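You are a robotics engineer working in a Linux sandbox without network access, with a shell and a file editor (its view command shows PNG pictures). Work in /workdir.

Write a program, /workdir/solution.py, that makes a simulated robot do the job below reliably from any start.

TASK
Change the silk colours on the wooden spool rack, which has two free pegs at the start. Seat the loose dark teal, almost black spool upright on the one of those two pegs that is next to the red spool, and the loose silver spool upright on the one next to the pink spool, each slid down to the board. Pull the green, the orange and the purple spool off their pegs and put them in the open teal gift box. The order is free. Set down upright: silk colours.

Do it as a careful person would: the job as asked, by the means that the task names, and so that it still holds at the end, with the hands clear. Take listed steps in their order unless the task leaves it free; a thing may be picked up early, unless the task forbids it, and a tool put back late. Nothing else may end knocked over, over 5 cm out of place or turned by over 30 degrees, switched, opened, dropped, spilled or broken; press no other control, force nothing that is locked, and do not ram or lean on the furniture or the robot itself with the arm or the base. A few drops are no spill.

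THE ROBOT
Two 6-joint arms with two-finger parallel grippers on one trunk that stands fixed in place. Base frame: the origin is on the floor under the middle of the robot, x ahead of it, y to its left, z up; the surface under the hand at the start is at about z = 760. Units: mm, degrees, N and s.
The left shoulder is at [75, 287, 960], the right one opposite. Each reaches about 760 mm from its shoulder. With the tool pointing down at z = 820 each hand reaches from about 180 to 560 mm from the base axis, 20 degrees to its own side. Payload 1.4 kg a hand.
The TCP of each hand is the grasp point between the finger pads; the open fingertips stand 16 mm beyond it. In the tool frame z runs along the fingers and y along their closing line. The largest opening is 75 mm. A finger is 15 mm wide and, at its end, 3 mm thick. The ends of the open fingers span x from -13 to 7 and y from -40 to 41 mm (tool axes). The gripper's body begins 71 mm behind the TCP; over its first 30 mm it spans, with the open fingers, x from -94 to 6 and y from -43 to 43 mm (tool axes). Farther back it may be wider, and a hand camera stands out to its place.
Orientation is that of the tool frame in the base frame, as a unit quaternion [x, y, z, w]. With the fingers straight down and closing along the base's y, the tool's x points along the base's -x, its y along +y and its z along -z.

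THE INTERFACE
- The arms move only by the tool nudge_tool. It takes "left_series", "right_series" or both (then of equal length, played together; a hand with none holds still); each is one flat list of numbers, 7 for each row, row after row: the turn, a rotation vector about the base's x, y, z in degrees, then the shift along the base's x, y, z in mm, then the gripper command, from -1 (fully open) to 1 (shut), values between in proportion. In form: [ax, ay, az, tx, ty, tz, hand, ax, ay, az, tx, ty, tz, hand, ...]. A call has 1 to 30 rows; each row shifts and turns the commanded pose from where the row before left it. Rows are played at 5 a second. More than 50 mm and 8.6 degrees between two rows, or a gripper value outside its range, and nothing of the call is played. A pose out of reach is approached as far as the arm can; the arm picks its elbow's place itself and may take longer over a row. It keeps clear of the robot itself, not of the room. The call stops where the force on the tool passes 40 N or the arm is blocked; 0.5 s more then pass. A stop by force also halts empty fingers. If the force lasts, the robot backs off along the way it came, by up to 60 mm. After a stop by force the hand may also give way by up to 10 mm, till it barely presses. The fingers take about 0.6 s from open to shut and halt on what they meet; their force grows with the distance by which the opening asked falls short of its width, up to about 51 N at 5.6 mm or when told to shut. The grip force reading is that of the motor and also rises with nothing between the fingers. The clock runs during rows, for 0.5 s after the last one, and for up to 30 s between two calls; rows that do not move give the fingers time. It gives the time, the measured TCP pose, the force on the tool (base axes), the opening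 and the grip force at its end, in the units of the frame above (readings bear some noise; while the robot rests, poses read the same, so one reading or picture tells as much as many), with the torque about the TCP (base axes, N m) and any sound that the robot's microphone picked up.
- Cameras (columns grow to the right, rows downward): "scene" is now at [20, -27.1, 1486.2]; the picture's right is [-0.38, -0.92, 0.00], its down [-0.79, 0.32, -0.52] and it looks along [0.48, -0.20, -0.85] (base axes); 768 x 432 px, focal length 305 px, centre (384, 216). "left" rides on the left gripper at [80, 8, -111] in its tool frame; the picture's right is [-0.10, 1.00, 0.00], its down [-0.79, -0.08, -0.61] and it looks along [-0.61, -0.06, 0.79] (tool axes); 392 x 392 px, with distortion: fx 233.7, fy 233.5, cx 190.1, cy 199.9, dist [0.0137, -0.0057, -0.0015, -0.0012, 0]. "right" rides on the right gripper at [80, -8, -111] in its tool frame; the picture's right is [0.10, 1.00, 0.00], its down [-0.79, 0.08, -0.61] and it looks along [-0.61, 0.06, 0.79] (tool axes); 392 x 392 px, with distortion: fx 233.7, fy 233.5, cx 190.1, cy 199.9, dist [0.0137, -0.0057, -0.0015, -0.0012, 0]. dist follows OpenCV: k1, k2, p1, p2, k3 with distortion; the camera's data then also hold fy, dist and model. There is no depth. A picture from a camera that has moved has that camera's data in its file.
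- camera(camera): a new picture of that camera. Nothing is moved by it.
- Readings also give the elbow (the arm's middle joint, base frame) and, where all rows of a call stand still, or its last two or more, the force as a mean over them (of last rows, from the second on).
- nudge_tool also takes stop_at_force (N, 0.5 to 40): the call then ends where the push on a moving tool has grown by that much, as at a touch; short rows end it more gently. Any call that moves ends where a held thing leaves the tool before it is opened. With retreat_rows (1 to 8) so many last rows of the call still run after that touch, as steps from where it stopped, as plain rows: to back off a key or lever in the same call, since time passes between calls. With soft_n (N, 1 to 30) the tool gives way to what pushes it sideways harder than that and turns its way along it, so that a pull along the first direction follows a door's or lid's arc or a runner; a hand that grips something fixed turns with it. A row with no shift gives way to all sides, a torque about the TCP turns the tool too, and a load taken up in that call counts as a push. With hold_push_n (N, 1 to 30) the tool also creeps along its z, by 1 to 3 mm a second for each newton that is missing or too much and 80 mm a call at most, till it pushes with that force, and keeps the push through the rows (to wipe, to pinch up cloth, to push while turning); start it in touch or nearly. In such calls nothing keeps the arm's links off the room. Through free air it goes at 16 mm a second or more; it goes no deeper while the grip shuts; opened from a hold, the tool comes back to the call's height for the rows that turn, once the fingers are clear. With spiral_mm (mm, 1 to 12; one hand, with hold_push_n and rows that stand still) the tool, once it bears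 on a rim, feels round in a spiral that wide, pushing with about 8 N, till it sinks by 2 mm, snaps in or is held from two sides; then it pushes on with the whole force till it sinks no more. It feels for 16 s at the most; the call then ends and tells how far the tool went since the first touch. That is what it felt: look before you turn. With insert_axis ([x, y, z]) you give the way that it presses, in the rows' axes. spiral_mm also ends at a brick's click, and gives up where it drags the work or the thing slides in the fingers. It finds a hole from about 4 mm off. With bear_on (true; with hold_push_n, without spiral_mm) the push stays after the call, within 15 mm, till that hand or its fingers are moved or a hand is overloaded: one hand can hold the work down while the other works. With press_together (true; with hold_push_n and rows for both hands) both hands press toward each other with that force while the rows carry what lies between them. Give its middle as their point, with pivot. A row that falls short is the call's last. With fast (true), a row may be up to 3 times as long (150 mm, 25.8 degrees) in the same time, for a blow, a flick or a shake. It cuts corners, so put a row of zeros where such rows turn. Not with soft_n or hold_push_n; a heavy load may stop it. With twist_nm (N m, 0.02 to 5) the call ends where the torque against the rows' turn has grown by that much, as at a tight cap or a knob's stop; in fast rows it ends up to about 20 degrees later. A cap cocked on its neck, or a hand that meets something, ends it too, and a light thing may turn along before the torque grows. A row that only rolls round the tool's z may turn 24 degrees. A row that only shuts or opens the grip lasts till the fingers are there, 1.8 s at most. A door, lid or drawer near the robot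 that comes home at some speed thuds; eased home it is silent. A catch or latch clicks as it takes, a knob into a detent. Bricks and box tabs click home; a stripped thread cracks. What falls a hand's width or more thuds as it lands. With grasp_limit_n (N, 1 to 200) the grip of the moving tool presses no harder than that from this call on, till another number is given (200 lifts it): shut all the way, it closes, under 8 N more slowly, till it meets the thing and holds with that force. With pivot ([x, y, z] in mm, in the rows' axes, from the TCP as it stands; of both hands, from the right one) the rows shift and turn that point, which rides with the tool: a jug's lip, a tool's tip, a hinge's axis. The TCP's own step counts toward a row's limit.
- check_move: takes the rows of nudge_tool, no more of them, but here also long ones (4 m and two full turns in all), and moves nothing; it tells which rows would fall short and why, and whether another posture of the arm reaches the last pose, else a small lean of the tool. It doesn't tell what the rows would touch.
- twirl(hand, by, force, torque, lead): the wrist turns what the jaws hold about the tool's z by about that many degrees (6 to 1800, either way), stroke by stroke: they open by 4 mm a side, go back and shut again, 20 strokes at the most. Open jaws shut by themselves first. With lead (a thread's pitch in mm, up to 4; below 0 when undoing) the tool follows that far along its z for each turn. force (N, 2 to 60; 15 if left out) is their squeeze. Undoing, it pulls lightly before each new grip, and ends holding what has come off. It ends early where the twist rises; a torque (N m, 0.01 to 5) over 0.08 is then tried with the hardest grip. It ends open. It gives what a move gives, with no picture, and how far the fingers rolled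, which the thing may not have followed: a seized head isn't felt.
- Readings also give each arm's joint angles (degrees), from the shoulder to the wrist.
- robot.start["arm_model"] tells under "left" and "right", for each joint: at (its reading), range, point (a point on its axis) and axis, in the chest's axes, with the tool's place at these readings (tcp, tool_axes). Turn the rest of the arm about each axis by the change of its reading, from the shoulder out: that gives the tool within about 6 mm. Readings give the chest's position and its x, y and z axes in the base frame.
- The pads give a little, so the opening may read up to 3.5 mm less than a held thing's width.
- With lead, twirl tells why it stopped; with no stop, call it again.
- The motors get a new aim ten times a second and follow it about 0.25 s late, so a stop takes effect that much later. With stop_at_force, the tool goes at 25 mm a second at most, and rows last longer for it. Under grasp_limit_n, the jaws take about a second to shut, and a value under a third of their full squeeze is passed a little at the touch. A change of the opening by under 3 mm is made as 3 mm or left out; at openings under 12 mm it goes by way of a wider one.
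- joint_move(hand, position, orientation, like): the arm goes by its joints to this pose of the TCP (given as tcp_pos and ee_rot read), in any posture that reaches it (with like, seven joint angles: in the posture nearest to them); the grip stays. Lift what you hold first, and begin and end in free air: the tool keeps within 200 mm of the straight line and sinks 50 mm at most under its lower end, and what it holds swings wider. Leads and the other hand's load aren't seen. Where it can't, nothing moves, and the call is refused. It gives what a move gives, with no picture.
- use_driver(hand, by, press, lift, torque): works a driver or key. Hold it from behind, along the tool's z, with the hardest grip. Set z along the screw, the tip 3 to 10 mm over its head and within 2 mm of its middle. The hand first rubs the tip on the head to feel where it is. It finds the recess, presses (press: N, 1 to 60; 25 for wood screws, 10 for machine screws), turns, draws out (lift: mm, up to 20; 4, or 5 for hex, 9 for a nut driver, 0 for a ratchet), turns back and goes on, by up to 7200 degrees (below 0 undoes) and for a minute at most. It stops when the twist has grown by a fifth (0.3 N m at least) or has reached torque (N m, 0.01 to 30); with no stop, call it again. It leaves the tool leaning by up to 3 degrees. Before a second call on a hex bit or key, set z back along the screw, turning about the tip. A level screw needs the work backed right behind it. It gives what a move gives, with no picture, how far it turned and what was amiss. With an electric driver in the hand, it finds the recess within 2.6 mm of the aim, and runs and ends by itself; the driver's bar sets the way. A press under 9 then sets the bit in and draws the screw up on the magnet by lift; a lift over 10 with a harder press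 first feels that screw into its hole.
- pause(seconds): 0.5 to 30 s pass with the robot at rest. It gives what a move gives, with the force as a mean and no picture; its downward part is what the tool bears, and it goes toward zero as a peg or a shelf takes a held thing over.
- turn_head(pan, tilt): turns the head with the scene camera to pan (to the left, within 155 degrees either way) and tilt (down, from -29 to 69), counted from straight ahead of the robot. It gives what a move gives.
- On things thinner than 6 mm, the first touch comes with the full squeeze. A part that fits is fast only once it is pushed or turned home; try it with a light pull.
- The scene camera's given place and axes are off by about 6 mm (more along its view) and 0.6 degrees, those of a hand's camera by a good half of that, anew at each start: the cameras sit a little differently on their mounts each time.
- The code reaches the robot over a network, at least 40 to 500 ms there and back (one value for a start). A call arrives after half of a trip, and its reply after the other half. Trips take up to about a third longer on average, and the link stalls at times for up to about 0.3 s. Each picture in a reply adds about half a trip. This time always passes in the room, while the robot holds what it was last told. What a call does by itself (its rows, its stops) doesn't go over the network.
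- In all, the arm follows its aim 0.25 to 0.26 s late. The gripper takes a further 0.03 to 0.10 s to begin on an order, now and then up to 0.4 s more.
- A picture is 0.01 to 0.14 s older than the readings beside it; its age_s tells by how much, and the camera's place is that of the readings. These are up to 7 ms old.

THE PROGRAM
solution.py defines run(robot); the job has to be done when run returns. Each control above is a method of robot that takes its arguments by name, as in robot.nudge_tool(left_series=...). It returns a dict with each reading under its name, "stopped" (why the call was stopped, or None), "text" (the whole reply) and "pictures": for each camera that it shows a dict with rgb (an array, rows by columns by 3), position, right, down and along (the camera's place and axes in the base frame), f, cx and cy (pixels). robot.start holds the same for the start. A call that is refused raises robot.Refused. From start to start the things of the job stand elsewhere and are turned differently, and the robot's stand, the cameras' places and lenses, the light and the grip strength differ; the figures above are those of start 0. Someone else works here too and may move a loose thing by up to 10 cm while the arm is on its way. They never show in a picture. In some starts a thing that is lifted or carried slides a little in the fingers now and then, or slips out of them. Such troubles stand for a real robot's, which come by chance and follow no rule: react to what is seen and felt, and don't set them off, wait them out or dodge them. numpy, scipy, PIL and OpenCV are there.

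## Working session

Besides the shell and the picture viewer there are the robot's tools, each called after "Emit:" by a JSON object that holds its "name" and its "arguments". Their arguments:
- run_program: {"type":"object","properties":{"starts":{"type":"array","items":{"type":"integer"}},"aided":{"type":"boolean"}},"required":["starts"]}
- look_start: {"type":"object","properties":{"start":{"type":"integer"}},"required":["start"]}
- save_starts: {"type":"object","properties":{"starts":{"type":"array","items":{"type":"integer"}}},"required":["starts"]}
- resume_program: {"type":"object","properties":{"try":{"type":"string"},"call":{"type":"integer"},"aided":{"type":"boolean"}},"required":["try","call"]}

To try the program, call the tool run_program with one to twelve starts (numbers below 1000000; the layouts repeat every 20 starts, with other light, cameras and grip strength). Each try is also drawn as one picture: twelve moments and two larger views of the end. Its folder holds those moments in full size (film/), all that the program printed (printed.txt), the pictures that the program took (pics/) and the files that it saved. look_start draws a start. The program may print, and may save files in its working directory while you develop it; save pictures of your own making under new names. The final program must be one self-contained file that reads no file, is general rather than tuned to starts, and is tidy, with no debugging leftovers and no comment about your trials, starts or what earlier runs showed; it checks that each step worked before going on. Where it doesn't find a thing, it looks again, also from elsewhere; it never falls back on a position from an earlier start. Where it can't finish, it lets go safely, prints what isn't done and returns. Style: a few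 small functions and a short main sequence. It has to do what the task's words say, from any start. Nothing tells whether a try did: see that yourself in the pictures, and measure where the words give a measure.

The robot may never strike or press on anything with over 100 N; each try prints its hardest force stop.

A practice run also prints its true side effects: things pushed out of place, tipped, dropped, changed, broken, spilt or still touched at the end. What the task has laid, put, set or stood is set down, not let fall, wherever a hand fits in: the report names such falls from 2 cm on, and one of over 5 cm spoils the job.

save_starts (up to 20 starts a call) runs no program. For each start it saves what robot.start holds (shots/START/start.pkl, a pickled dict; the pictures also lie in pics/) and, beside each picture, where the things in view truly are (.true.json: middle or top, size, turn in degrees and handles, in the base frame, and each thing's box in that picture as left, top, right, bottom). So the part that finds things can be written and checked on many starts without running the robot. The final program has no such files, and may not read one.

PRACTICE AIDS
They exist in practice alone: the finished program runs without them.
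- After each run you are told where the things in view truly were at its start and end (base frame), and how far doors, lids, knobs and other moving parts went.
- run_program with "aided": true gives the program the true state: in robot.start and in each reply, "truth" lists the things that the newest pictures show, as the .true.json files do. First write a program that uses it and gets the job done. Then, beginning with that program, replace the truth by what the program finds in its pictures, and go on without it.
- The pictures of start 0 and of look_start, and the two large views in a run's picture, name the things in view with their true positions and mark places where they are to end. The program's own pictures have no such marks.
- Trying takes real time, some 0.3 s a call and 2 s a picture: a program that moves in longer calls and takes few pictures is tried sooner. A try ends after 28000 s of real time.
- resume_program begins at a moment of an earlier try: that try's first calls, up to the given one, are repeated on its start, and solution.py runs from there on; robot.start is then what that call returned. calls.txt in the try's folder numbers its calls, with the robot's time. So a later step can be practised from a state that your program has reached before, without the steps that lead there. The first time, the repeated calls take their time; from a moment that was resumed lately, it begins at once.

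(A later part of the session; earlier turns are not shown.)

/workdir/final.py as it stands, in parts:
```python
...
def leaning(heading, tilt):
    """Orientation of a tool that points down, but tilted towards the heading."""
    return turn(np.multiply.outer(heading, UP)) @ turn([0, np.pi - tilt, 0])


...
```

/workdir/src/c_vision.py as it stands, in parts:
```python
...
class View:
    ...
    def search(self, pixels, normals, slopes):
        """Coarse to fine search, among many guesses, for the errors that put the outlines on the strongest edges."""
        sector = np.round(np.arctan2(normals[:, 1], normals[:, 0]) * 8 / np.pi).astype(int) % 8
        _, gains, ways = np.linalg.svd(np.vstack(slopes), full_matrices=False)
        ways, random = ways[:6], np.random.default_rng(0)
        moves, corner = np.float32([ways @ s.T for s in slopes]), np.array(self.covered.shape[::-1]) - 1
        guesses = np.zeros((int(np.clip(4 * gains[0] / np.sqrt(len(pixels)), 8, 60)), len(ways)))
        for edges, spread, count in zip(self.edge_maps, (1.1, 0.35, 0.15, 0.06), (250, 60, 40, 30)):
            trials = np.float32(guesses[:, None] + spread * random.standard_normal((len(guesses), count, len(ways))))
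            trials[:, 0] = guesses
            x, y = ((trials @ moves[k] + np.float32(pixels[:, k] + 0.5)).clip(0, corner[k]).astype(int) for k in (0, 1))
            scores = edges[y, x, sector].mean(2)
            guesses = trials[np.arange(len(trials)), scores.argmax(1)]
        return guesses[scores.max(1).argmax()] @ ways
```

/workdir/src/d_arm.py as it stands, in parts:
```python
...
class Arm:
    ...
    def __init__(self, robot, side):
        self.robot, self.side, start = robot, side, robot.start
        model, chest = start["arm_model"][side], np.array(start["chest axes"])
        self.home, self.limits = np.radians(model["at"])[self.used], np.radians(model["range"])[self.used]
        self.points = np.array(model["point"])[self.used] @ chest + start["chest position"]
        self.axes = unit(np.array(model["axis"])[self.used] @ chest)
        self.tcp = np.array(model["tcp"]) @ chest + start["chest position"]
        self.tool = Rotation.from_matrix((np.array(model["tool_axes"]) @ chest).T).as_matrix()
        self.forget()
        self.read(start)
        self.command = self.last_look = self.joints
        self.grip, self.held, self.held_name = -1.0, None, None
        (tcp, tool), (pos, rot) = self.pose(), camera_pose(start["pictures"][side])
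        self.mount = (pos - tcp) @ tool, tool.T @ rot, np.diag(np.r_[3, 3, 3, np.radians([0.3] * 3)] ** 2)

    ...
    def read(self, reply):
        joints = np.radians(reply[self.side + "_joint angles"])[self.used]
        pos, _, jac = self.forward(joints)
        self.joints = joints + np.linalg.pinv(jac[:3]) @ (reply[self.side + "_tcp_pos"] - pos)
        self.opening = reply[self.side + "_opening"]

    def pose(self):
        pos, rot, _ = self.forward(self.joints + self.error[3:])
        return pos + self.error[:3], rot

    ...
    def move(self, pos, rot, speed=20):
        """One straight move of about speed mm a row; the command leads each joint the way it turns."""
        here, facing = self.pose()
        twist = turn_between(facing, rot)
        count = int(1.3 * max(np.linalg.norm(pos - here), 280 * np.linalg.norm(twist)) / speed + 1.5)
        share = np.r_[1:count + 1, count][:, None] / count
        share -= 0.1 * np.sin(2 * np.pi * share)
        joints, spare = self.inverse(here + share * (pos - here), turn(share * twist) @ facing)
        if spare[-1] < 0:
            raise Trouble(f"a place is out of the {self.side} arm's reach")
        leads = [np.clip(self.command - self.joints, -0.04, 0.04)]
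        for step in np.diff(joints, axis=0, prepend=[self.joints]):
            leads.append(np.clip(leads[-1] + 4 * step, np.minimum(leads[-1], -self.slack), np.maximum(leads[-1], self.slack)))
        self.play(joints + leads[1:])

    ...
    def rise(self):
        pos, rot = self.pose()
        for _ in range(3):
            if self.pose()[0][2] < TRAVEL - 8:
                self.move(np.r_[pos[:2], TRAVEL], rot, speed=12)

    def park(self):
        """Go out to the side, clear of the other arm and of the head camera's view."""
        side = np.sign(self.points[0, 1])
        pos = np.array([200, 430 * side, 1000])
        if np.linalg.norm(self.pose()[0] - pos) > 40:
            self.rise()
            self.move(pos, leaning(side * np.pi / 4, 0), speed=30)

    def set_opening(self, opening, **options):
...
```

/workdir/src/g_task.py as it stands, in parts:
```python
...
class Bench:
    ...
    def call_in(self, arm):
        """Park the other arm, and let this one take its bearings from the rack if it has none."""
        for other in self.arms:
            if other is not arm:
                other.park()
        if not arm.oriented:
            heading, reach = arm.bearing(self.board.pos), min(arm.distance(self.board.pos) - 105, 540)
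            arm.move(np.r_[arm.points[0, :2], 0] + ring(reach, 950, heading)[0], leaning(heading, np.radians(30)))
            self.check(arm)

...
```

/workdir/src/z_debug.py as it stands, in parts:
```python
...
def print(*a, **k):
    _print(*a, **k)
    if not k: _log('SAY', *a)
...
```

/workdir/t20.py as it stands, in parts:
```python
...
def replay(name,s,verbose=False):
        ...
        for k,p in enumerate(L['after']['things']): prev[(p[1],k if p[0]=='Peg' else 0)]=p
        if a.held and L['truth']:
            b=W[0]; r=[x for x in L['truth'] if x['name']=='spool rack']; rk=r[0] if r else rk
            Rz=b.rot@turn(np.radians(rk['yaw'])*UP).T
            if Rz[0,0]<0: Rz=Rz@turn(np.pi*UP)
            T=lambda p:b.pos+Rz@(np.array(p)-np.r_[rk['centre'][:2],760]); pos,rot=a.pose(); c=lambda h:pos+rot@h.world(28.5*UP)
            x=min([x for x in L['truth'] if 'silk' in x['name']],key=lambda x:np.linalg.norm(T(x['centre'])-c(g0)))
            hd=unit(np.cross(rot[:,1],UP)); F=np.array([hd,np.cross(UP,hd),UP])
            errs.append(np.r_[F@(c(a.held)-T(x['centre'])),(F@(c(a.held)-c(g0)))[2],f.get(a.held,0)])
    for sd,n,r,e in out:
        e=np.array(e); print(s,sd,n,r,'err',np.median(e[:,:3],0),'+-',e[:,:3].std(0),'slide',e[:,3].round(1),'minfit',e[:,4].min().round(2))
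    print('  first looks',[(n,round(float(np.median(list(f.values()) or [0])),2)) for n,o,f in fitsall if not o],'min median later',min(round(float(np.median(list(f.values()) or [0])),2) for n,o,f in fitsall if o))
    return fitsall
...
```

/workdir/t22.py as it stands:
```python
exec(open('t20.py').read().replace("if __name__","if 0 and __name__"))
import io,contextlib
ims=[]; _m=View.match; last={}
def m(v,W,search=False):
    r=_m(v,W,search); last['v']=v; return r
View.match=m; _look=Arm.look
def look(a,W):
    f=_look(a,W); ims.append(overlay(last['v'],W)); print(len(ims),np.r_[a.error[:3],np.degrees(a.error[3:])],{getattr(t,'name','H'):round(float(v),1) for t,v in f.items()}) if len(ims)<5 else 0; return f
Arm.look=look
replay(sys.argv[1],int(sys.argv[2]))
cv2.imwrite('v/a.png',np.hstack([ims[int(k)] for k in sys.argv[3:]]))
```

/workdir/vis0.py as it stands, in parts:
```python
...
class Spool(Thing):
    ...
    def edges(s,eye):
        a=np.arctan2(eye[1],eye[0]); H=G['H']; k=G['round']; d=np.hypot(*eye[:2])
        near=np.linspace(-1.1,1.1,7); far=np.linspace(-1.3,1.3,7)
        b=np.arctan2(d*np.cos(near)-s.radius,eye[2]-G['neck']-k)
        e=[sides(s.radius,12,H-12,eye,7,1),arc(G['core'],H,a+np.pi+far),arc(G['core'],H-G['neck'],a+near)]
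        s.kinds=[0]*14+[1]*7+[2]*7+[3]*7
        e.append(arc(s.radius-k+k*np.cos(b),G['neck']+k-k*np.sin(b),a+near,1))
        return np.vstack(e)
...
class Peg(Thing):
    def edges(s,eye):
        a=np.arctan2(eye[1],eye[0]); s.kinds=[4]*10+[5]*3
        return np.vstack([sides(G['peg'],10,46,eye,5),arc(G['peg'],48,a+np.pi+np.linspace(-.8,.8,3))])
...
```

```bash
cd /workdir && python3 - <<'E'
def sub(f,a,b):
    s=open(f).read(); assert s.count(a)==1,(f,a,s.count(a)); open(f,'w').write(s.replace(a,b))
sub('src/c_vision.py',"            scores = edges[y, x, sector].mean(2)\n","            scores = 15 * edges[y, x, sector].sum(2) - (trials ** 2).sum(2) / 2\n")
sub('src/d_arm.py','''        side = np.sign(self.points[0, 1])
        pos = np.array([200, 430 * side, 1000])
        if np.linalg.norm(self.pose()[0] - pos) > 40:
            self.rise()
            self.move(pos, leaning(side * np.pi / 4, 0), speed=30)
''','''        if not self.parked:
            side = np.sign(self.points[0, 1])
            self.rise()
            self.move(np.array([200, 430 * side, 1000]), leaning(side * np.pi / 4, 0), speed=30)
            self.parked = True
''')
sub('src/d_arm.py',"        self.grip, self.held, self.held_name = -1.0, None, None\n","        self.grip, self.held, self.held_name, self.parked = -1.0, None, None, False\n")
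sub('src/d_arm.py',"        here, facing = self.pose()\n","        (here, facing), self.parked = self.pose(), False\n")
sub('src/g_task.py','''take its bearings from the rack if it has none."""''','''take its bearings from the rack as it comes in."""''')
sub('src/g_task.py',"        if not arm.oriented:\n            heading","        if arm.parked or not arm.oriented:\n            heading")
s=open('t20.py').read().replace("f.get(a.held,0)","f.get(a.held,1)"); open('t20.py','w').write(s)
E
./build.sh; OMP_NUM_THREADS=1 python3 t22.py 008_start7 7 31 32 | tail -4; grep -n look runs/008_start7/out.txt | awk '{print NR-1,$1}' | grep -E '17[47]|186|194'
```

```text
1010 final.py
7 r teal 12.7 err [-0.59 -0.08  0.12] +- [0.48 0.24 0.28] slide [0.4 0.4 0.4 0.4 0.4] minfit 0.85
7 r silver 13.3 err [-1.85  0.    1.  ] +- [0.37 0.32 0.59] slide [ 0.3  0.3 -3.  -3.7 -3.6 -3.7 -3.7 -3.7] minfit 0.73
7 r green 13.0 err [-2.17 -0.05 -0.01] +- [0.08 0.39 0.23] slide [0.2 0.2 0.2] minfit 0.86
  first looks [(6, 0.94), (174, 0.96)] min median later 0.84
26 46:[174]
27 48:[177]
28 55:[186]
29 56:[194]
```

Emit:
{"name": "run_program", "arguments": {"starts": [32,21], "aided": true}}

```text
start 32: the program ran to its end; ended at 1595 s after 811 calls; force stops 0; side effects: none; picture: runs/010_start32/film.png
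truly, at the start (base frame, mm): spare silk spool middle [532.0, 64.0, 788.0], turned 7.0 degrees; second front peg top [600.0, -49.0, 774.0], turned -135.0 degrees; spare silk spool middle [419.0, -112.0, 788.0], turned 149.0 degrees; fourth front peg top [532.0, -117.0, 774.0], turned -135.0 degrees; silk thread spool middle [611.0, -127.0, 802.0], turned -119.0 degrees; gift box middle [742.0, 27.0, 796.0], turned -40.0 degrees; silk thread spool middle [679.0, -59.0, 802.0], turned 147.0 degrees; silk thread spool middle [641.0, -93.0, 802.0], turned -166.0 degrees; silk thread spool middle [464.0, -183.0, 802.0], turned 100.0 degrees; silk thread spool middle [498.0, -153.0, 802.0], turned 53.0 degrees; silk thread spool middle [508.0, -228.0, 802.0], turned 22.0 degrees; silk thread spool middle [541.0, -196.0, 802.0], turned -25.0 degrees; glue cap middle [543.0, -262.0, 779.0], turned 49.0 degrees; silk thread spool middle [576.0, -159.0, 802.0], turned -72.0 degrees; silk thread spool middle [568.0, -83.0, 802.0], turned -41.0 degrees; spool rack middle [571.0, -122.0, 791.0], turned -135.0 degrees
truly, at the end (base frame, mm): spare silk spool middle [600.0, -49.0, 802.0], turned -10.0 degrees; second front peg top [600.0, -49.0, 774.0], turned -135.0 degrees; spare silk spool middle [531.0, -116.0, 802.0], turned 143.0 degrees; fourth front peg top [532.0, -117.0, 774.0], turned -135.0 degrees; silk thread spool middle [763.0, 15.0, 791.0], turned -115.0 degrees; gift box middle [743.0, 26.0, 796.0], turned -41.0 degrees; silk thread spool middle [437.0, -76.0, 788.0], turned 84.0 degrees; silk thread spool middle [405.0, -126.0, 788.0], turned -173.0 degrees; oval stone middle [327.0, -529.0, 765.0], turned -128.0 degrees; oval stone middle [348.0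, -530.0, 765.0], turned -56.0 degrees; oval stone middle [353.0, -547.0, 765.0], turned -125.0 degrees; round stone middle [371.0, -524.0, 765.0], turned 12.0 degrees; stone tray middle [361.0, -537.0, 767.0], turned -135.0 degrees; round stone middle [367.0, -548.0, 765.0], turned 25.0 degrees; steel dish middle [463.0, -619.0, 776.0], turned -135.0 degrees; glue gun switch middle [183.0, -778.0, 791.0], slid to 0.0 (shut 0.0, open 8.0)
truly, parts that move: glue gun switch slides from 0 (shut) to 8 (open) mm: 0 at the start, 0 to 0 on the way, 0 at the end
Starting afresh, since the left hand's way down is blocked
Starting afresh, since the left hand's way down is blocked
Starting afresh, since the hand camera shows something else than expected
Starting afresh, since the hand camera shows something else than expected
Starting afresh, since the left hand's way down is blocked
Starting afresh, since the left hand's way down is blocked
Starting afresh, since the left arm stopped: stopped in row 4 (left hand): the held thing left the tool; the commanded pose is now the measured one
Starting afresh, since the hand camera shows something else than expected
Starting afresh, since the left hand's way down is blocked
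Starting afresh, since the left hand's way down is blocked
Starting afresh, since the left hand's way down is blocked
Starting afresh, since the hand camera shows something else than expected
Starting afresh, since the hand camera shows something else than expected
Starting afresh, since the hand camera shows something else than expected
Starting afresh, since the hand camera shows something else than expected
Starting afresh, since the hand camera shows something else than expected
Starting afresh, since the hand camera shows something else than expected
Starting afresh, since the hand camera shows something else than expected
Starting afresh, since the hand camera shows something else than expected
Not done: the orange spool, the green spool

start 21: the program ran to its end; ended at 524 s after 315 calls; force stops 0; side effects: none; picture: runs/010_start21/film.png
truly, at the start (base frame, mm): spare silk spool middle [482.0, 89.0, 788.0], turned -95.0 degrees; second front peg top [494.0, -13.0, 774.0], turned -135.0 degrees; spare silk spool middle [349.0, -62.0, 788.0], turned 18.0 degrees; fourth front peg top [426.0, -81.0, 774.0], turned -135.0 degrees; silk thread spool middle [505.0, -91.0, 802.0], turned -119.0 degrees; gift box middle [520.0, 171.0, 796.0], turned -46.0 degrees; silk thread spool middle [573.0, -24.0, 802.0], turned 147.0 degrees; silk thread spool middle [535.0, -58.0, 802.0], turned -166.0 degrees; silk thread spool middle [358.0, -147.0, 802.0], turned 100.0 degrees; silk thread spool middle [392.0, -118.0, 802.0], turned 53.0 degrees; silk thread spool middle [402.0, -193.0, 802.0], turned 22.0 degrees; silk thread spool middle [435.0, -161.0, 802.0], turned -25.0 degrees; silk thread spool middle [470.0, -124.0, 802.0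], turned -72.0 degrees; silk thread spool middle [462.0, -48.0, 802.0], turned -41.0 degrees; spool rack middle [465.0, -86.0, 791.0], turned -135.0 degrees; silk thread spool middle [529.0, 19.0, 802.0], turned -135.0 degrees
truly, at the end (base frame, mm): spare silk spool middle [494.0, -12.0, 802.0], turned -164.0 degrees; second front peg top [494.0, -13.0, 774.0], turned -135.0 degrees; spare silk spool middle [424.0, -81.0, 802.0], turned 10.0 degrees; fourth front peg top [426.0, -81.0, 774.0], turned -135.0 degrees; silk thread spool middle [530.0, 140.0, 791.0], turned -141.0 degrees; gift box middle [522.0, 171.0, 796.0], turned -46.0 degrees; silk thread spool middle [538.0, 194.0, 791.0], turned -136.0 degrees; silk thread spool middle [512.0, 166.0, 791.0], turned 178.0 degrees; oval stone middle [221.0, -494.0, 765.0], turned -128.0 degrees; oval stone middle [241.0, -495.0, 765.0], turned -56.0 degrees; round stone middle [277.0, -461.0, 765.0], turned -10.0 degrees; round stone middle [272.0, -474.0, 765.0], turned -59.0 degrees; round stone middle [264.0, -489.0, 765.0], turned 12.0 degrees; oval stone middle [247.0, -512.0, 765.0], turned -125.0 degrees; stone tray middle [255.0, -502.0, 767.0], turned -135.0 degrees; round stone middle [261.0, -513.0, 765.0], turned 25.0 degrees
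truly, parts that move: glue gun switch slides from 0 (shut) to 8 (open) mm: 0 at the start, 0 to 0 on the way, 0 at the end
All five spools are in their places.
```

```bash
cd /workdir; cat > st.py <<'E'
import sys,glob,re
for pat in sys.argv[1:]:
  for d in sorted(glob.glob(f'runs/{pat}')):
    print('==',d)
    for l in open(d+'/out.txt'):
        if re.search('TAKE|PUT|SLIDE|SAY|END|File|Error',l): print(re.sub(r' +',' ',l.strip().replace('Starting afresh, since ',''))[:120])
E
python3 st.py 010_start32 | head -60; sed -n '/SLIDE/,/PUT Box/p' runs/010_start32/out.txt | head -40 | cut -c1-170
```

```text
== runs/010_start32
[10] TAKE left teal 49 -26 [532.4 69.6 760. ] t 33.7
[42] PUT Peg [601.9 -42.8 774. ] [0. 0. 0.] -44 t 93.7
[75] TAKE right silver 25 28 [ 421.3 -108.1 760. ] t 141.4
[105] PUT Peg [ 534.6 -111.2 774. ] [0. 0. 0.] 22 t 198.6
[136] SLIDE [-55 45 0]
[179] TAKE left purple 57 -37 [ 613.7 -120.8 774. ] t 321.0
[209] PUT Box [710.6 66. 763. ] [-20. -5. 3.] -32 t 378.4
[244] TAKE left orange 57 -34 [643.7 -87.4 774. ] t 429.0
[275] PUT Box [709.8 66.2 763. ] [-20. -5. 3.] -32 t 487.9
[296] SAY the left hand's way down is blocked
[304] PUT Box [709.6 68.6 763. ] [-20. -5. 3.] -31 t 541.0
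[321] SAY the left hand's way down is blocked
[329] PUT Box [713.9 67.8 763. ] [-20. -5. 3.] -31 t 591.5
[346] SAY the hand camera shows something else than expected
[354] PUT Box [717.5 65.9 763. ] [-20. -5. 3.] -31 t 642.2
[371] SAY the hand camera shows something else than expected
[385] SAY the left hand's way down is blocked
[398] SAY the left hand's way down is blocked
[408] SAY the left arm stopped: stopped in row 4 (left hand): the held thing left the tool; the commanded pose is now th
[416] SLIDE [-20 15 0]
[453] TAKE left green 61 -30 [681.2 -52. 774. ] t 853.9
[470] SAY the hand camera shows something else than expected
[477] TAKE left green 61 -30 [681.2 -52.6 774. ] t 910.6
[509] PUT Box [704.7 73. 763. ] [-25. -5. 3.] -31 t 971.2
[524] SAY the left hand's way down is blocked
[532] PUT Box [703.8 76. 763. ] [-20. -5. 3.] -31 t 1017.1
[550] SAY the left hand's way down is blocked
[558] PUT Box [703.8 76. 763. ] [-20. -5. 3.] -31 t 1069.7
[570] SAY the left hand's way down is blocked
[592] SLIDE [ 61.3 -49.5 -0. ]
[625] SLIDE [-55 45 0]
[647] SAY the hand camera shows something else than expected
[654] SLIDE [-65 45 0]
[671] SAY the hand camera shows something else than expected
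[679] SLIDE [-65 45 0]
[688] SAY the hand camera shows something else than expected
[695] SLIDE [-65 45 0]
[708] SAY the hand camera shows something else than expected
[716] SLIDE [-65 45 0]
[735] SAY the hand camera shows something else than expected
[743] SLIDE [-60 50 0]
[762] SAY the hand camera shows something else than expected
[770] SLIDE [-65 45 0]
[788] SAY the hand camera shows something else than expected
[796] SLIDE [-65 45 0]
[805] SAY the hand camera shows something else than expected
[811] SAY Not done: the orange spool, the green spool
[811] END clock 1594.8 cpu 151.764090381
[136] SLIDE [-55  45   0]
[140]   look l [479.4 -38.6 949.5] d [-0.1  0.3  2.3] Boa9 Box9 pur9 ora9 gre9 pin9 red8 tea9 sil9 
[141]   opening 26 -> 25.0 force 0.0 [480.3 -38.9 945.8]
[143]   look l [704.5  -0.  911.8] d [-4.1 -1.5 -1.2] Box9 ora7 gre8 
[148]   look l [709.6   1.1 908. ] d [-0.2  0.3 -1.6] Box9 gre7 
[156]   look l [712.1  -0.1 877.5] d [ 1.9  0.4 -0.4] Boa5 Box9 gre9 red8 
[162]   look l [710.8   0.2 855.4] d [1.8 0.3 1.7] Boa1 Box4 gre8 red7 
[166]   opening 0 -> 1.6 force 28.7 [710.1  -0.3 830.6]
[173]   opening 16 -> 15.6 force 0.1 [653.6  45.8 830.1]
[179]   look l [655.5  43.4 913.1] d [ 1.  -1.  -0.3] Boa8 Box9 pur8 ora9 gre9 red6 tea7 
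[179] TAKE left purple 57 -37 [ 613.7 -120.8  774. ] t 321.0
[180]   opening 41.9 -> 41.6 force 0.0 [656.3  43.8 915.4]
[182]   look l [ 610.6 -114.1  915.8] d [ 0.5  1.6 -0.1] pur9 ora9 gre9 
[185]   look l [ 609.6 -118.   913.4] d [ 0.3 -0.7 -2. ] pur9 ora9 gre9 
[191]   look l [ 609.4 -117.2  879.5] d [ 0.3 -0.5  2.4] pur9 ora9 gre9 tea8 sil5 
[196]   look l [ 608.5 -116.5  847.7] d [-0.4  0.7 -0.4] pur9 ora9 gre9 tea7 sil8 
[201]   look l [ 609.6 -116.7  824.1] d [-0.7 -0.2  0.6] ora9 tea8 sil7 
[202]   opening 0 -> 25.5 force 20.3 [ 609.7 -116.5  823.9]
[209]   room 2.2
[209] PUT Box [710.6  66.  763. ] [-20.  -5.   3.] -32 t 378.4
[416] SLIDE [-20  15   0]
[417]   opening 26 -> 26.0 force 0.0 [479.9 -17.6 935.4]
[419]   look l [667.1  30.7 914.3] d [-1.9 -7.1 -2.1] Boa7 Box9 Peg9 gre9 tea8 red7 pur8 
[423]   look l [669.1  38.1 914.6] d [ 0.8  1.  -0.3] Boa6 Box9 Peg9 gre9 tea9 red7 pur8 
[429]   look l [671.4  37.9 879.6] d [2.7 0.9 0.4] Boa6 Box9 Peg9 gre9 tea9 red8 pur8 
[437]   look l [669.6  36.9 853.6] d [ 0.8 -0.4  0. ] Boa4 Box8 Peg9 gre9 tea7 red8 pur9 
[444]   opening 0 -> 1.6 force 28.3 [668.1  38.9 829.3]
[448]   opening 16 -> 15.6 force 0.1 [647.2  54.9 829.5]
[453]   look l [647.5  53.6 913.7] d [-0.1 -0.1 -1. ] Boa6 Box9 Peg9 gre9 tea9 red8 pur8 
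[453] TAKE left green 61 -30 [681.2 -52.  774. ] t 853.9
[454]   opening 43.1 -> 43.7 force 0.1 [647.8  52.6 917.1]
[456]   look l [678.6 -52.3 918.8] d [ 2.4 -0.8 -3.3] gre9 
[461]   look l [674.5 -50.  917.6] d [-1.3 -0.7 -0.5] gre9 
[470]   look l [677.3 -49.8 879.1] d [ 0.5  0.7 -1. ] Box6 gre4 tea3 red1 
[470] SAY Starting afresh, since the hand camera shows something else than expected
[474] SURVEY board [ 573.5 -115.9  760. ] box [683.7  85.4 760. ] {'green': [681.0, -53.0], 'silver': [531.0, -111.0], 'teal': [602.0, -43.0], 'purple': [703.0, 76.0], 'o
[477]   look l [480.  -18.1 935.3] d [  1.9  23.1 -13.7] Boa9 Box8 Peg9 gre9 pin9 sil9 tea9 red9 pur8 ora9 
[477] TAKE left green 61 -30 [681.2 -52.6 774. ] t 910.6
[478]   opening 42.9 -> 43.7 force 0.1 [480.2 -18.5 935.6]
[480]   look l [671.2 -57.8 907.8] d [-3.1 -6.6 -4. ] gre7 
```

```bash
cd /workdir && ls && cat build.sh && wc -l src/* && cat src/a_base.py src/b_things.py src/c_vision.py
```

```text
__pycache__
build.sh
core_arm.py
dev.py
final.py
kin.py
lk.py
mock.py
mont.py
pics
poses.pkl
reach.py
runs
shots
solution.py
src
src_v1
st.py
start0
t1.py
t10.py
t11.py
t12.py
t13.py
t14.py
t15.py
t16.py
t17.py
t18.py
t19.py
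t2.py
t20.py
t21.py
t22.py
t23.py
t24.py
t25.py
t26.py
t27.py
t3.py
t4.py
t5.py
t6.py
t7.py
t8.py
t9.py
tab.py
v
vis0.py
#!/bin/bash
cd /workdir; cat src/[a-g]_*.py > final.py
if [ "$1" = final ]; then cp final.py solution.py; else cat final.py src/z_debug.py > solution.py; fi
python3 -m py_compile solution.py && wc -l final.py
   55 src/a_base.py
  141 src/b_things.py
  141 src/c_vision.py
  164 src/d_arm.py
   96 src/e_survey.py
   92 src/f_plan.py
  321 src/g_task.py
   79 src/z_debug.py
 1089 total
"""Change the silk colours on the spool rack.

The head camera finds the rack, the spools and the box. Each hand camera then matches their outlines
to correct both their places and the arm's own joint readings. Lengths are mm, angles radians.
"""
from functools import cached_property

import cv2
import numpy as np
from scipy.linalg import block_diag
from scipy.ndimage import gaussian_filter1d
from scipy.optimize import linear_sum_assignment
from scipy.spatial.transform import Rotation

UP = np.array([0.0, 0.0, 1.0])
TABLE = 760.0
TRAVEL = 915.0  # height of the tool at which a held spool clears everything
BOARD = np.array([300.0, 125.0, 14.0])
SITES = np.array([[x, y, BOARD[2]] for y in (-31, 31) for x in range(-120, 121, 48)])
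PEG_RADIUS, PEG_HEIGHT = 3.0, 48.0
SPOOL_HEIGHT, CORE_RADIUS, COLLAR, SHOULDER = 57.0, 10.1, 5.0, 4.0
BOX, WALL, FLOOR = np.array([98.0, 98.0, 73.0]), 2.0, 3.0


class Trouble(Exception):
    """A step did not work as it should."""


def unit(v):
    return v / np.linalg.norm(v, axis=-1, keepdims=True)


def turn(vector):
    return Rotation.from_rotvec(np.reshape(vector, (-1, 3))).as_matrix().reshape(np.shape(vector) + (3,))


def turn_between(a, b):
    return Rotation.from_matrix(b @ np.swapaxes(a, -1, -2)).as_rotvec()


def apply(rot, vector):
    return np.einsum("...ij,...j->...i", rot, vector)


def leaning(heading, tilt):
    """Orientation of a tool that points down, but tilted towards the heading."""
    return turn(np.multiply.outer(heading, UP)) @ turn([0, np.pi - tilt, 0])


def grid(*axes):
    return np.stack(np.meshgrid(*axes, indexing="ij"), -1).reshape(-1, len(axes))


def ring(radius, height, angles):
    return np.column_stack(np.broadcast_arrays(radius * np.cos(angles), radius * np.sin(angles), height))


# Shapes. An outline is rows of (point, tangent, shift of the point per mm of extra radius).

def line(a, b, count, growth=(0, 0, 0)):
    points = a + (np.arange(count)[:, None] + 0.5) / count * (b - a)
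    return np.stack(np.broadcast_arrays(points, unit(b - a), growth), 1)


def arc(radius, height, angles, growth=0):
    return np.stack([ring(radius, height, angles), ring(1, 0, angles + np.pi / 2), ring(growth, 0, angles)], 1)


def flanks(radius, low, high, eye, count, growth=0):
    half = np.arccos(min(1, radius / np.hypot(*eye[:2])))
    ways = ring(1, 0, np.arctan2(eye[1], eye[0]) + np.array([-half, half]))
    return np.vstack([line(radius * w + low * UP, radius * w + high * UP, count, growth * w) for w in ways])


def distance(excess):
    """Signed distance to a body, from how far a point lies beyond it along each of its axes."""
    return np.linalg.norm(np.maximum(excess, 0), axis=-1) + np.minimum(excess.max(-1), 0)


class Thing:
    """A rigid shape. cov is the uncertainty of its shift, its turn and its radius."""
    radius = 0.0
    drift = np.zeros(7)

    def __init__(self, pos, rot=np.eye(3), doubt=np.zeros(7)):
        self.pos, self.rot, self.cov = np.array(pos, float), rot, np.diag(np.square(doubt))

    def local(self, points):
        return (points - self.pos) @ self.rot

    def world(self, points):
        return points @ self.rot.T + self.pos

    def correct(self, step):
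        self.pos, self.rot, self.radius = self.pos + step[:3], turn(step[3:6]) @ self.rot, self.radius + step[6]


class Peg(Thing):
    radius, height = PEG_RADIUS, PEG_HEIGHT

    def outline(self, eye):
        return flanks(self.radius, 10, self.height - 2, eye, 6)

    def gap(self, points):
        p = self.local(points)
        return distance(np.stack([np.hypot(p[..., 0], p[..., 1]) - self.radius, p[..., 2] - self.height], -1))

    def hides(self, eye, points):
        eye, way = self.local(eye), (points - eye) @ self.rot + 1e-9
        flat = (way[:, :2] ** 2).sum(1)
        nearest = -way[:, :2] @ eye[:2] / flat
        chord = nearest ** 2 - (eye[:2] @ eye[:2] - (self.radius + 1.5) ** 2) / flat
        half = np.sqrt(np.maximum(chord, 0))
        ends = np.sort((np.array([0, self.height + 1]) - eye[2]) / way[:, 2:], axis=1)
        return np.maximum(nearest - half, ends[:, 0]).clip(0) < np.minimum(nearest + half, ends[:, 1]).clip(None, 1)


class Spool(Peg):
    radius, height = 13.0, SPOOL_HEIGHT
    drift = np.array([0.3, 0.3, 0, 0, 0, 0, 0.05])

    def outline(self, eye):
        facing, spread = np.arctan2(eye[1], eye[0]), np.linspace(-1.1, 1.1, 7)
        slope = np.arctan2(np.hypot(*eye[:2]) * np.cos(spread) - self.radius, eye[2] - COLLAR - SHOULDER)
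        foot = self.radius - SHOULDER * (1 - np.cos(slope)), COLLAR - 1 + SHOULDER * (1 - np.sin(slope))
        return np.vstack([flanks(self.radius, 12, self.height - 12, eye, 7, 1),
                          arc(CORE_RADIUS - 0.6, self.height, facing + spread + np.pi * (eye[2] > self.height)),
                          arc(CORE_RADIUS, self.height - COLLAR, facing + spread),
                          arc(*foot, facing + spread, 1)])

    def cloud(self, margin=0):
        angles = np.arange(12) * np.pi / 6
        return self.world(np.vstack([ring(self.radius + margin, h, angles) for h in (2, self.height)]))


class Board(Thing):
    size, spacing, bevel, clearance = BOARD, 10, 0.7, 1.7
    blocks = [(BOARD * [0, 0, 0.5], BOARD / 2)]

    def outline(self, eye):
        x, y, height = self.size / [2, 2, 1]
        corners = np.array([[x, -y, 0], [x, y, 0], [-x, y, 0], [-x, -y, 0]])
        seen, ends = [eye[0] > x, eye[1] > y, eye[0] < -x, eye[1] < -y], []
        for k, (a, b) in enumerate(zip(corners, np.roll(corners, -1, 0))):
            top = height * UP - self.bevel * unit(a + b) * (not seen[k])
            ends += [(a + top, b + top)] + [(a + self.clearance * UP, b + self.clearance * UP)] * int(seen[k])
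            ends += [(a, a + height * UP)] * int(seen[k] != seen[k - 1])
        return np.vstack([line(a, b, int(np.linalg.norm(b - a) / self.spacing)) for a, b in ends])

    def cloud(self):
        return self.world(grid(*[np.linspace(-0.5, 0.5, 9)] * 2, [0, 1]) * self.size)

    def gap(self, points):
        points = self.local(points)
        return np.min([distance(np.abs(points - middle) - half) for middle, half in self.blocks], 0)

    def hides(self, eye, points):
        eye, way = self.local(eye), (points - eye) @ self.rot + 1e-9
        spans = np.array([np.sort([(mid - half - eye) / way, (mid + half - eye) / way], 0) for mid, half in self.blocks])
        return (spans[:, 0].max(-1).clip(0) < spans[:, 1].min(-1).clip(None, 1)).any(0)


class Box(Board):
    size, spacing, bevel, clearance = BOX, 7, 0.6, 0
    drift = np.array([0.6, 0.6, 0, 0, 0, 0.008, 0])
    blocks = [(np.r_[side * (BOX[:2] - WALL) / 2, BOX[2] / 2], np.r_[np.where(side, WALL, BOX[:2]), BOX[2]] / 2)
              for side in np.array([[1, 0], [0, 1], [-1, 0], [0, -1]])]

    def gap_inside(self, points):
        """Like gap, for points that may not pass beyond the walls."""
        p = self.local(points)
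        return distance(np.stack([BOX[0] / 2 - WALL - np.abs(p[..., :2]).max(-1), p[..., 2] - BOX[2]], -1))


class Fingers(Thing):
    """The gripper in its own frame. Each row of the section is z, back x and thickness of a finger."""
    section = np.array([[16, -3, 2.3], [8, -11, 3.9], [-13, -26.1, 7.3], [-45, -48, 21], [-71, -60, 25]])
    front = 6.2

    def __init__(self, opening):
        super().__init__(np.zeros(3))
        self.half = opening / 2

    def outline(self, eye):
        outer = np.array([[self.front, self.half + thickness, z] for z, _, thickness in self.section[:4]])
        inner = np.array([[-9.2, self.half, 10], [-18.1, self.half, 0], [-26.75, self.half, -14]])
        tip = np.array([[5.2, self.half, 16.3], [5.2, self.half + 2, 16.3]])
        return np.vstack([line(a * mirror, b * mirror, int(np.linalg.norm(b - a) / 3) + 2)
                          for mirror in ([1, 1, 1], [1, -1, 1]) for edge in (outer, inner, tip)
                          for a, b in zip(edge, edge[1:])])

    def clouds(self):
        z, across, outer = grid(np.r_[16:-30:-4, -35:-72:-9], np.linspace(0, 1, 4), [0, 1]).T
        back, thickness = (np.interp(-z, -self.section[:, 0], self.section[:, k]) for k in (1, 2))
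        finger = np.c_[self.front + across * (back - self.front), self.half + outer * thickness, z]
        return finger, finger * [1, -1, 1]


# Matching outlines to pictures.

BLOOM = 0.35  # pixels by which an edge shows shifted towards its darker side


def sample(image, pixels):
    flat = pixels.astype(np.float32).reshape(-1, pixels.shape[-2], 2)
    values = cv2.remap(image, flat[..., 0], flat[..., 1], cv2.INTER_LINEAR, borderMode=cv2.BORDER_REPLICATE)
    return values.reshape(pixels.shape[:-1] + image.shape[2:])


def camera_pose(picture):
    axes = np.array([picture["right"], picture["down"], picture["along"]]).T
    return np.array(picture["position"], float), Rotation.from_matrix(axes).as_matrix()


class View:
    """An undistorted picture and the uncertain pose of its camera."""

    def __init__(self, picture):
        self.f, self.centre = picture["f"], np.array([picture["cx"], picture["cy"]])
        rgb = np.ascontiguousarray(picture["rgb"])
        if "dist" in picture:
            lens, ideal = (np.array([[self.f, 0, self.centre[0]], [0, fy, self.centre[1]], [0, 0, 1]])
                           for fy in (picture["fy"], self.f))
            rgb = cv2.undistort(rgb, lens, np.array(picture["dist"], float), None, ideal)
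        self.rgb, self.covered = rgb.astype(np.float32), np.zeros(rgb.shape[:2], np.uint8)

    def place(self, pos, rot, cov, jac=np.eye(6)):
        """cov belongs to the errors that shift and turn the camera by jac."""
        self.pos, self.rot, self.cov, self.jac, self.error = pos, rot, cov, jac, np.zeros(len(cov))
        return self

    def correct(self, step):
        twist = self.jac @ step
        self.pos, self.rot, self.error = self.pos + twist[:3], turn(twist[3:]) @ self.rot, self.error + step

    def project(self, points):
        seen = (points - self.pos) @ self.rot
        return self.f * seen[..., :2] / np.maximum(seen[..., 2:], 1) + self.centre

    def cover(self, points, margin=4):
        hull = cv2.convexHull(self.project(points).round().astype(np.int32))
        cv2.fillPoly(self.covered, [hull], 1)
        cv2.polylines(self.covered, [hull], True, 1, 2 * margin)

    def outlines(self, things):
        """The visible outline rows, their owners, their pixels and their normals in the picture."""
        parts = [t.outline(t.local(self.pos)) @ t.rot.T + np.outer([1, 0, 0], t.pos) for t in things]
        rows, owner = np.vstack(parts), np.repeat(np.arange(len(parts)), [len(p) for p in parts])
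        pixels = self.project(rows[:, 0])
        seen = ((pixels > 5) & (pixels < np.array(self.covered.shape[::-1]) - 6)).all(1)
        seen &= (rows[:, 0] - self.pos) @ self.rot[:, 2] > 30
        seen[seen] = self.covered[tuple(pixels[seen, ::-1].astype(int).T)] == 0
        for k, thing in enumerate(things):
            others = seen & (owner != k)
            if others.any():
                seen[others] = ~thing.hides(self.pos, rows[others, 0])
        rows, owner, pixels = rows[seen], owner[seen], pixels[seen]
        return rows, owner, pixels, unit(self.project(rows[:, 0] + 0.1 * rows[:, 1]) - pixels)[:, ::-1] * [1, -1]

    def contrast(self, pixels, normals, reach):
        """Edge strength along the normals, with changes of colour counting more than changes of light."""
        steps = np.arange(-reach - 3, reach + 3.1, 0.5)
        lines, along = pixels[:, None] + steps[:, None] * normals[:, None], normals[:, None, ::-1] * [1.5, -1.5]
        colour = sum(sample(self.rgb, lines + k * along) for k in (-1, 0, 1)) / 3 + 20
        change = gaussian_filter1d(colour, 1.4, axis=1, order=1) / gaussian_filter1d(colour, 10, axis=1)
        return steps[6:-6], 2 * np.linalg.norm(change - 0.6 * change.mean(2, keepdims=True), axis=2)[:, 6:-6]

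    def nearest_edges(self, pixels, normals, window):
        steps, strength = self.contrast(pixels, normals, np.ceil(2 * window))
        before, here, after = strength[:, :-2], strength[:, 1:-1], strength[:, 2:]
        scores = here * (here > before) * (here >= after) * np.exp(-0.5 * (steps[1:-1] / window) ** 2)
        best = np.arange(len(scores)), scores.argmax(1)
        fraction = (0.25 * (before - after) / (before + after - 2 * here - 1e-9))[best].clip(-0.25, 0.25)
        offset = steps[1:-1][best[1]] + fraction
        ahead, behind = (sample(self.rgb, pixels + (offset[:, None] + k) * normals).mean(1) + 10 for k in (2, -2))
        return offset + BLOOM * np.tanh(3 * np.log(ahead / behind)), scores[best]

    def slopes(self, things, rows, owner, normals):
        """How far each outline point moves along its normal per error of the camera and of the things."""
        points = rows[:, 0]
        seen = (points - self.pos) @ self.rot
        pull = np.c_[normals, -(normals * seen[:, :2]).sum(1) / seen[:, 2]] * self.f / seen[:, 2:] @ self.rot.T
        own = np.c_[pull, np.cross(points - np.array([t.pos for t in things])[owner], pull), (pull * rows[:, 2]).sum(1)]
        return np.hstack([-np.c_[pull, np.cross(points - self.pos, pull)] @ self.jac]
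                         + [own * (owner == k)[:, None] for k in range(len(things))])

    def match(self, things, search=False):
        """Correct the camera and the things; gives the share of each one's visible outline that fits."""
        parts = [self] + things
        bounds = np.cumsum([0] + [len(p.cov) for p in parts])
        root = block_diag(*[np.linalg.cholesky(p.cov + 1e-12 * np.eye(len(p.cov))) for p in parts])
        total = np.zeros(len(root))
        for window in [0] * int(search) + [6, 4, 3, 2, 2, 1.5, 1.5]:
            rows, owner, pixels, normals = self.outlines(things)
            if len(rows) < 6:
                return {}
            slopes = self.slopes(things, rows, owner, normals) @ root
            if window:
                offset, strength = self.nearest_edges(pixels, normals, window)
                weight = np.minimum(strength / 0.08, 1) ** 2 / (1 + (2 * offset / window) ** 2) / (0.4 * window) ** 2
                cov = np.linalg.inv(slopes.T @ (slopes * weight[:, None]) + np.eye(len(root)))
                step = cov @ (slopes.T @ (weight * offset) - total)
            else:
                step = self.search(pixels, normals, [self.slopes(things, rows, owner, 0 * normals + way) @ root
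                                                     for way in np.eye(2)])
            total += step
            for part, a, b in zip(parts, bounds, bounds[1:]):
                part.correct(root[a:b] @ step)
        for part, a, b in zip(parts, bounds, bounds[1:]):
            part.cov = root[a:b] @ cov @ root[a:b].T
        fits = (np.abs(offset) < 1) * np.minimum(strength / 0.08, 1)
        return {thing: fits[owner == k].mean() for k, thing in enumerate(things) if (owner == k).sum() >= 6}

    @cached_property
    def edge_maps(self):
        """How much the edges of eight directions stand out, at four degrees of blur."""
        colour = np.log(cv2.GaussianBlur(self.rgb, (0, 0), 1) + 20)
        down, right = np.gradient(colour - 0.6 * colour.mean(2, keepdims=True), axis=(0, 1))
        edges = np.dstack([np.linalg.norm(x * right + y * down, axis=2).clip(0, 0.1)
                           for x, y, _ in np.float32(ring(1, 0, np.arange(8) * np.pi / 8))])
        usual = cv2.GaussianBlur(edges, (0, 0), 9)
        return [cv2.GaussianBlur(edges, (0, 0), blur) - usual for blur in (3, 2, 1.2, 0.7)]

    def search(self, pixels, normals, slopes):
        """Coarse to fine search, among many guesses, for the errors that put the outlines on the strongest edges."""
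        sector = np.round(np.arctan2(normals[:, 1], normals[:, 0]) * 8 / np.pi).astype(int) % 8
        _, gains, ways = np.linalg.svd(np.vstack(slopes), full_matrices=False)
        ways, random = ways[:6], np.random.default_rng(0)
        moves, corner = np.float32([ways @ s.T for s in slopes]), np.array(self.covered.shape[::-1]) - 1
        guesses = np.zeros((int(np.clip(4 * gains[0] / np.sqrt(len(pixels)), 8, 60)), len(ways)))
        for edges, spread, count in zip(self.edge_maps, (1.1, 0.35, 0.15, 0.06), (250, 60, 40, 30)):
            trials = np.float32(guesses[:, None] + spread * random.standard_normal((len(guesses), count, len(ways))))
            trials[:, 0] = guesses
            x, y = ((trials @ moves[k] + np.float32(pixels[:, k] + 0.5)).clip(0, corner[k]).astype(int) for k in (0, 1))
            scores = 15 * edges[y, x, sector].sum(2) - (trials ** 2).sum(2) / 2
            guesses = trials[np.arange(len(trials)), scores.argmax(1)]
        return guesses[scores.max(1).argmax()] @ ways
```

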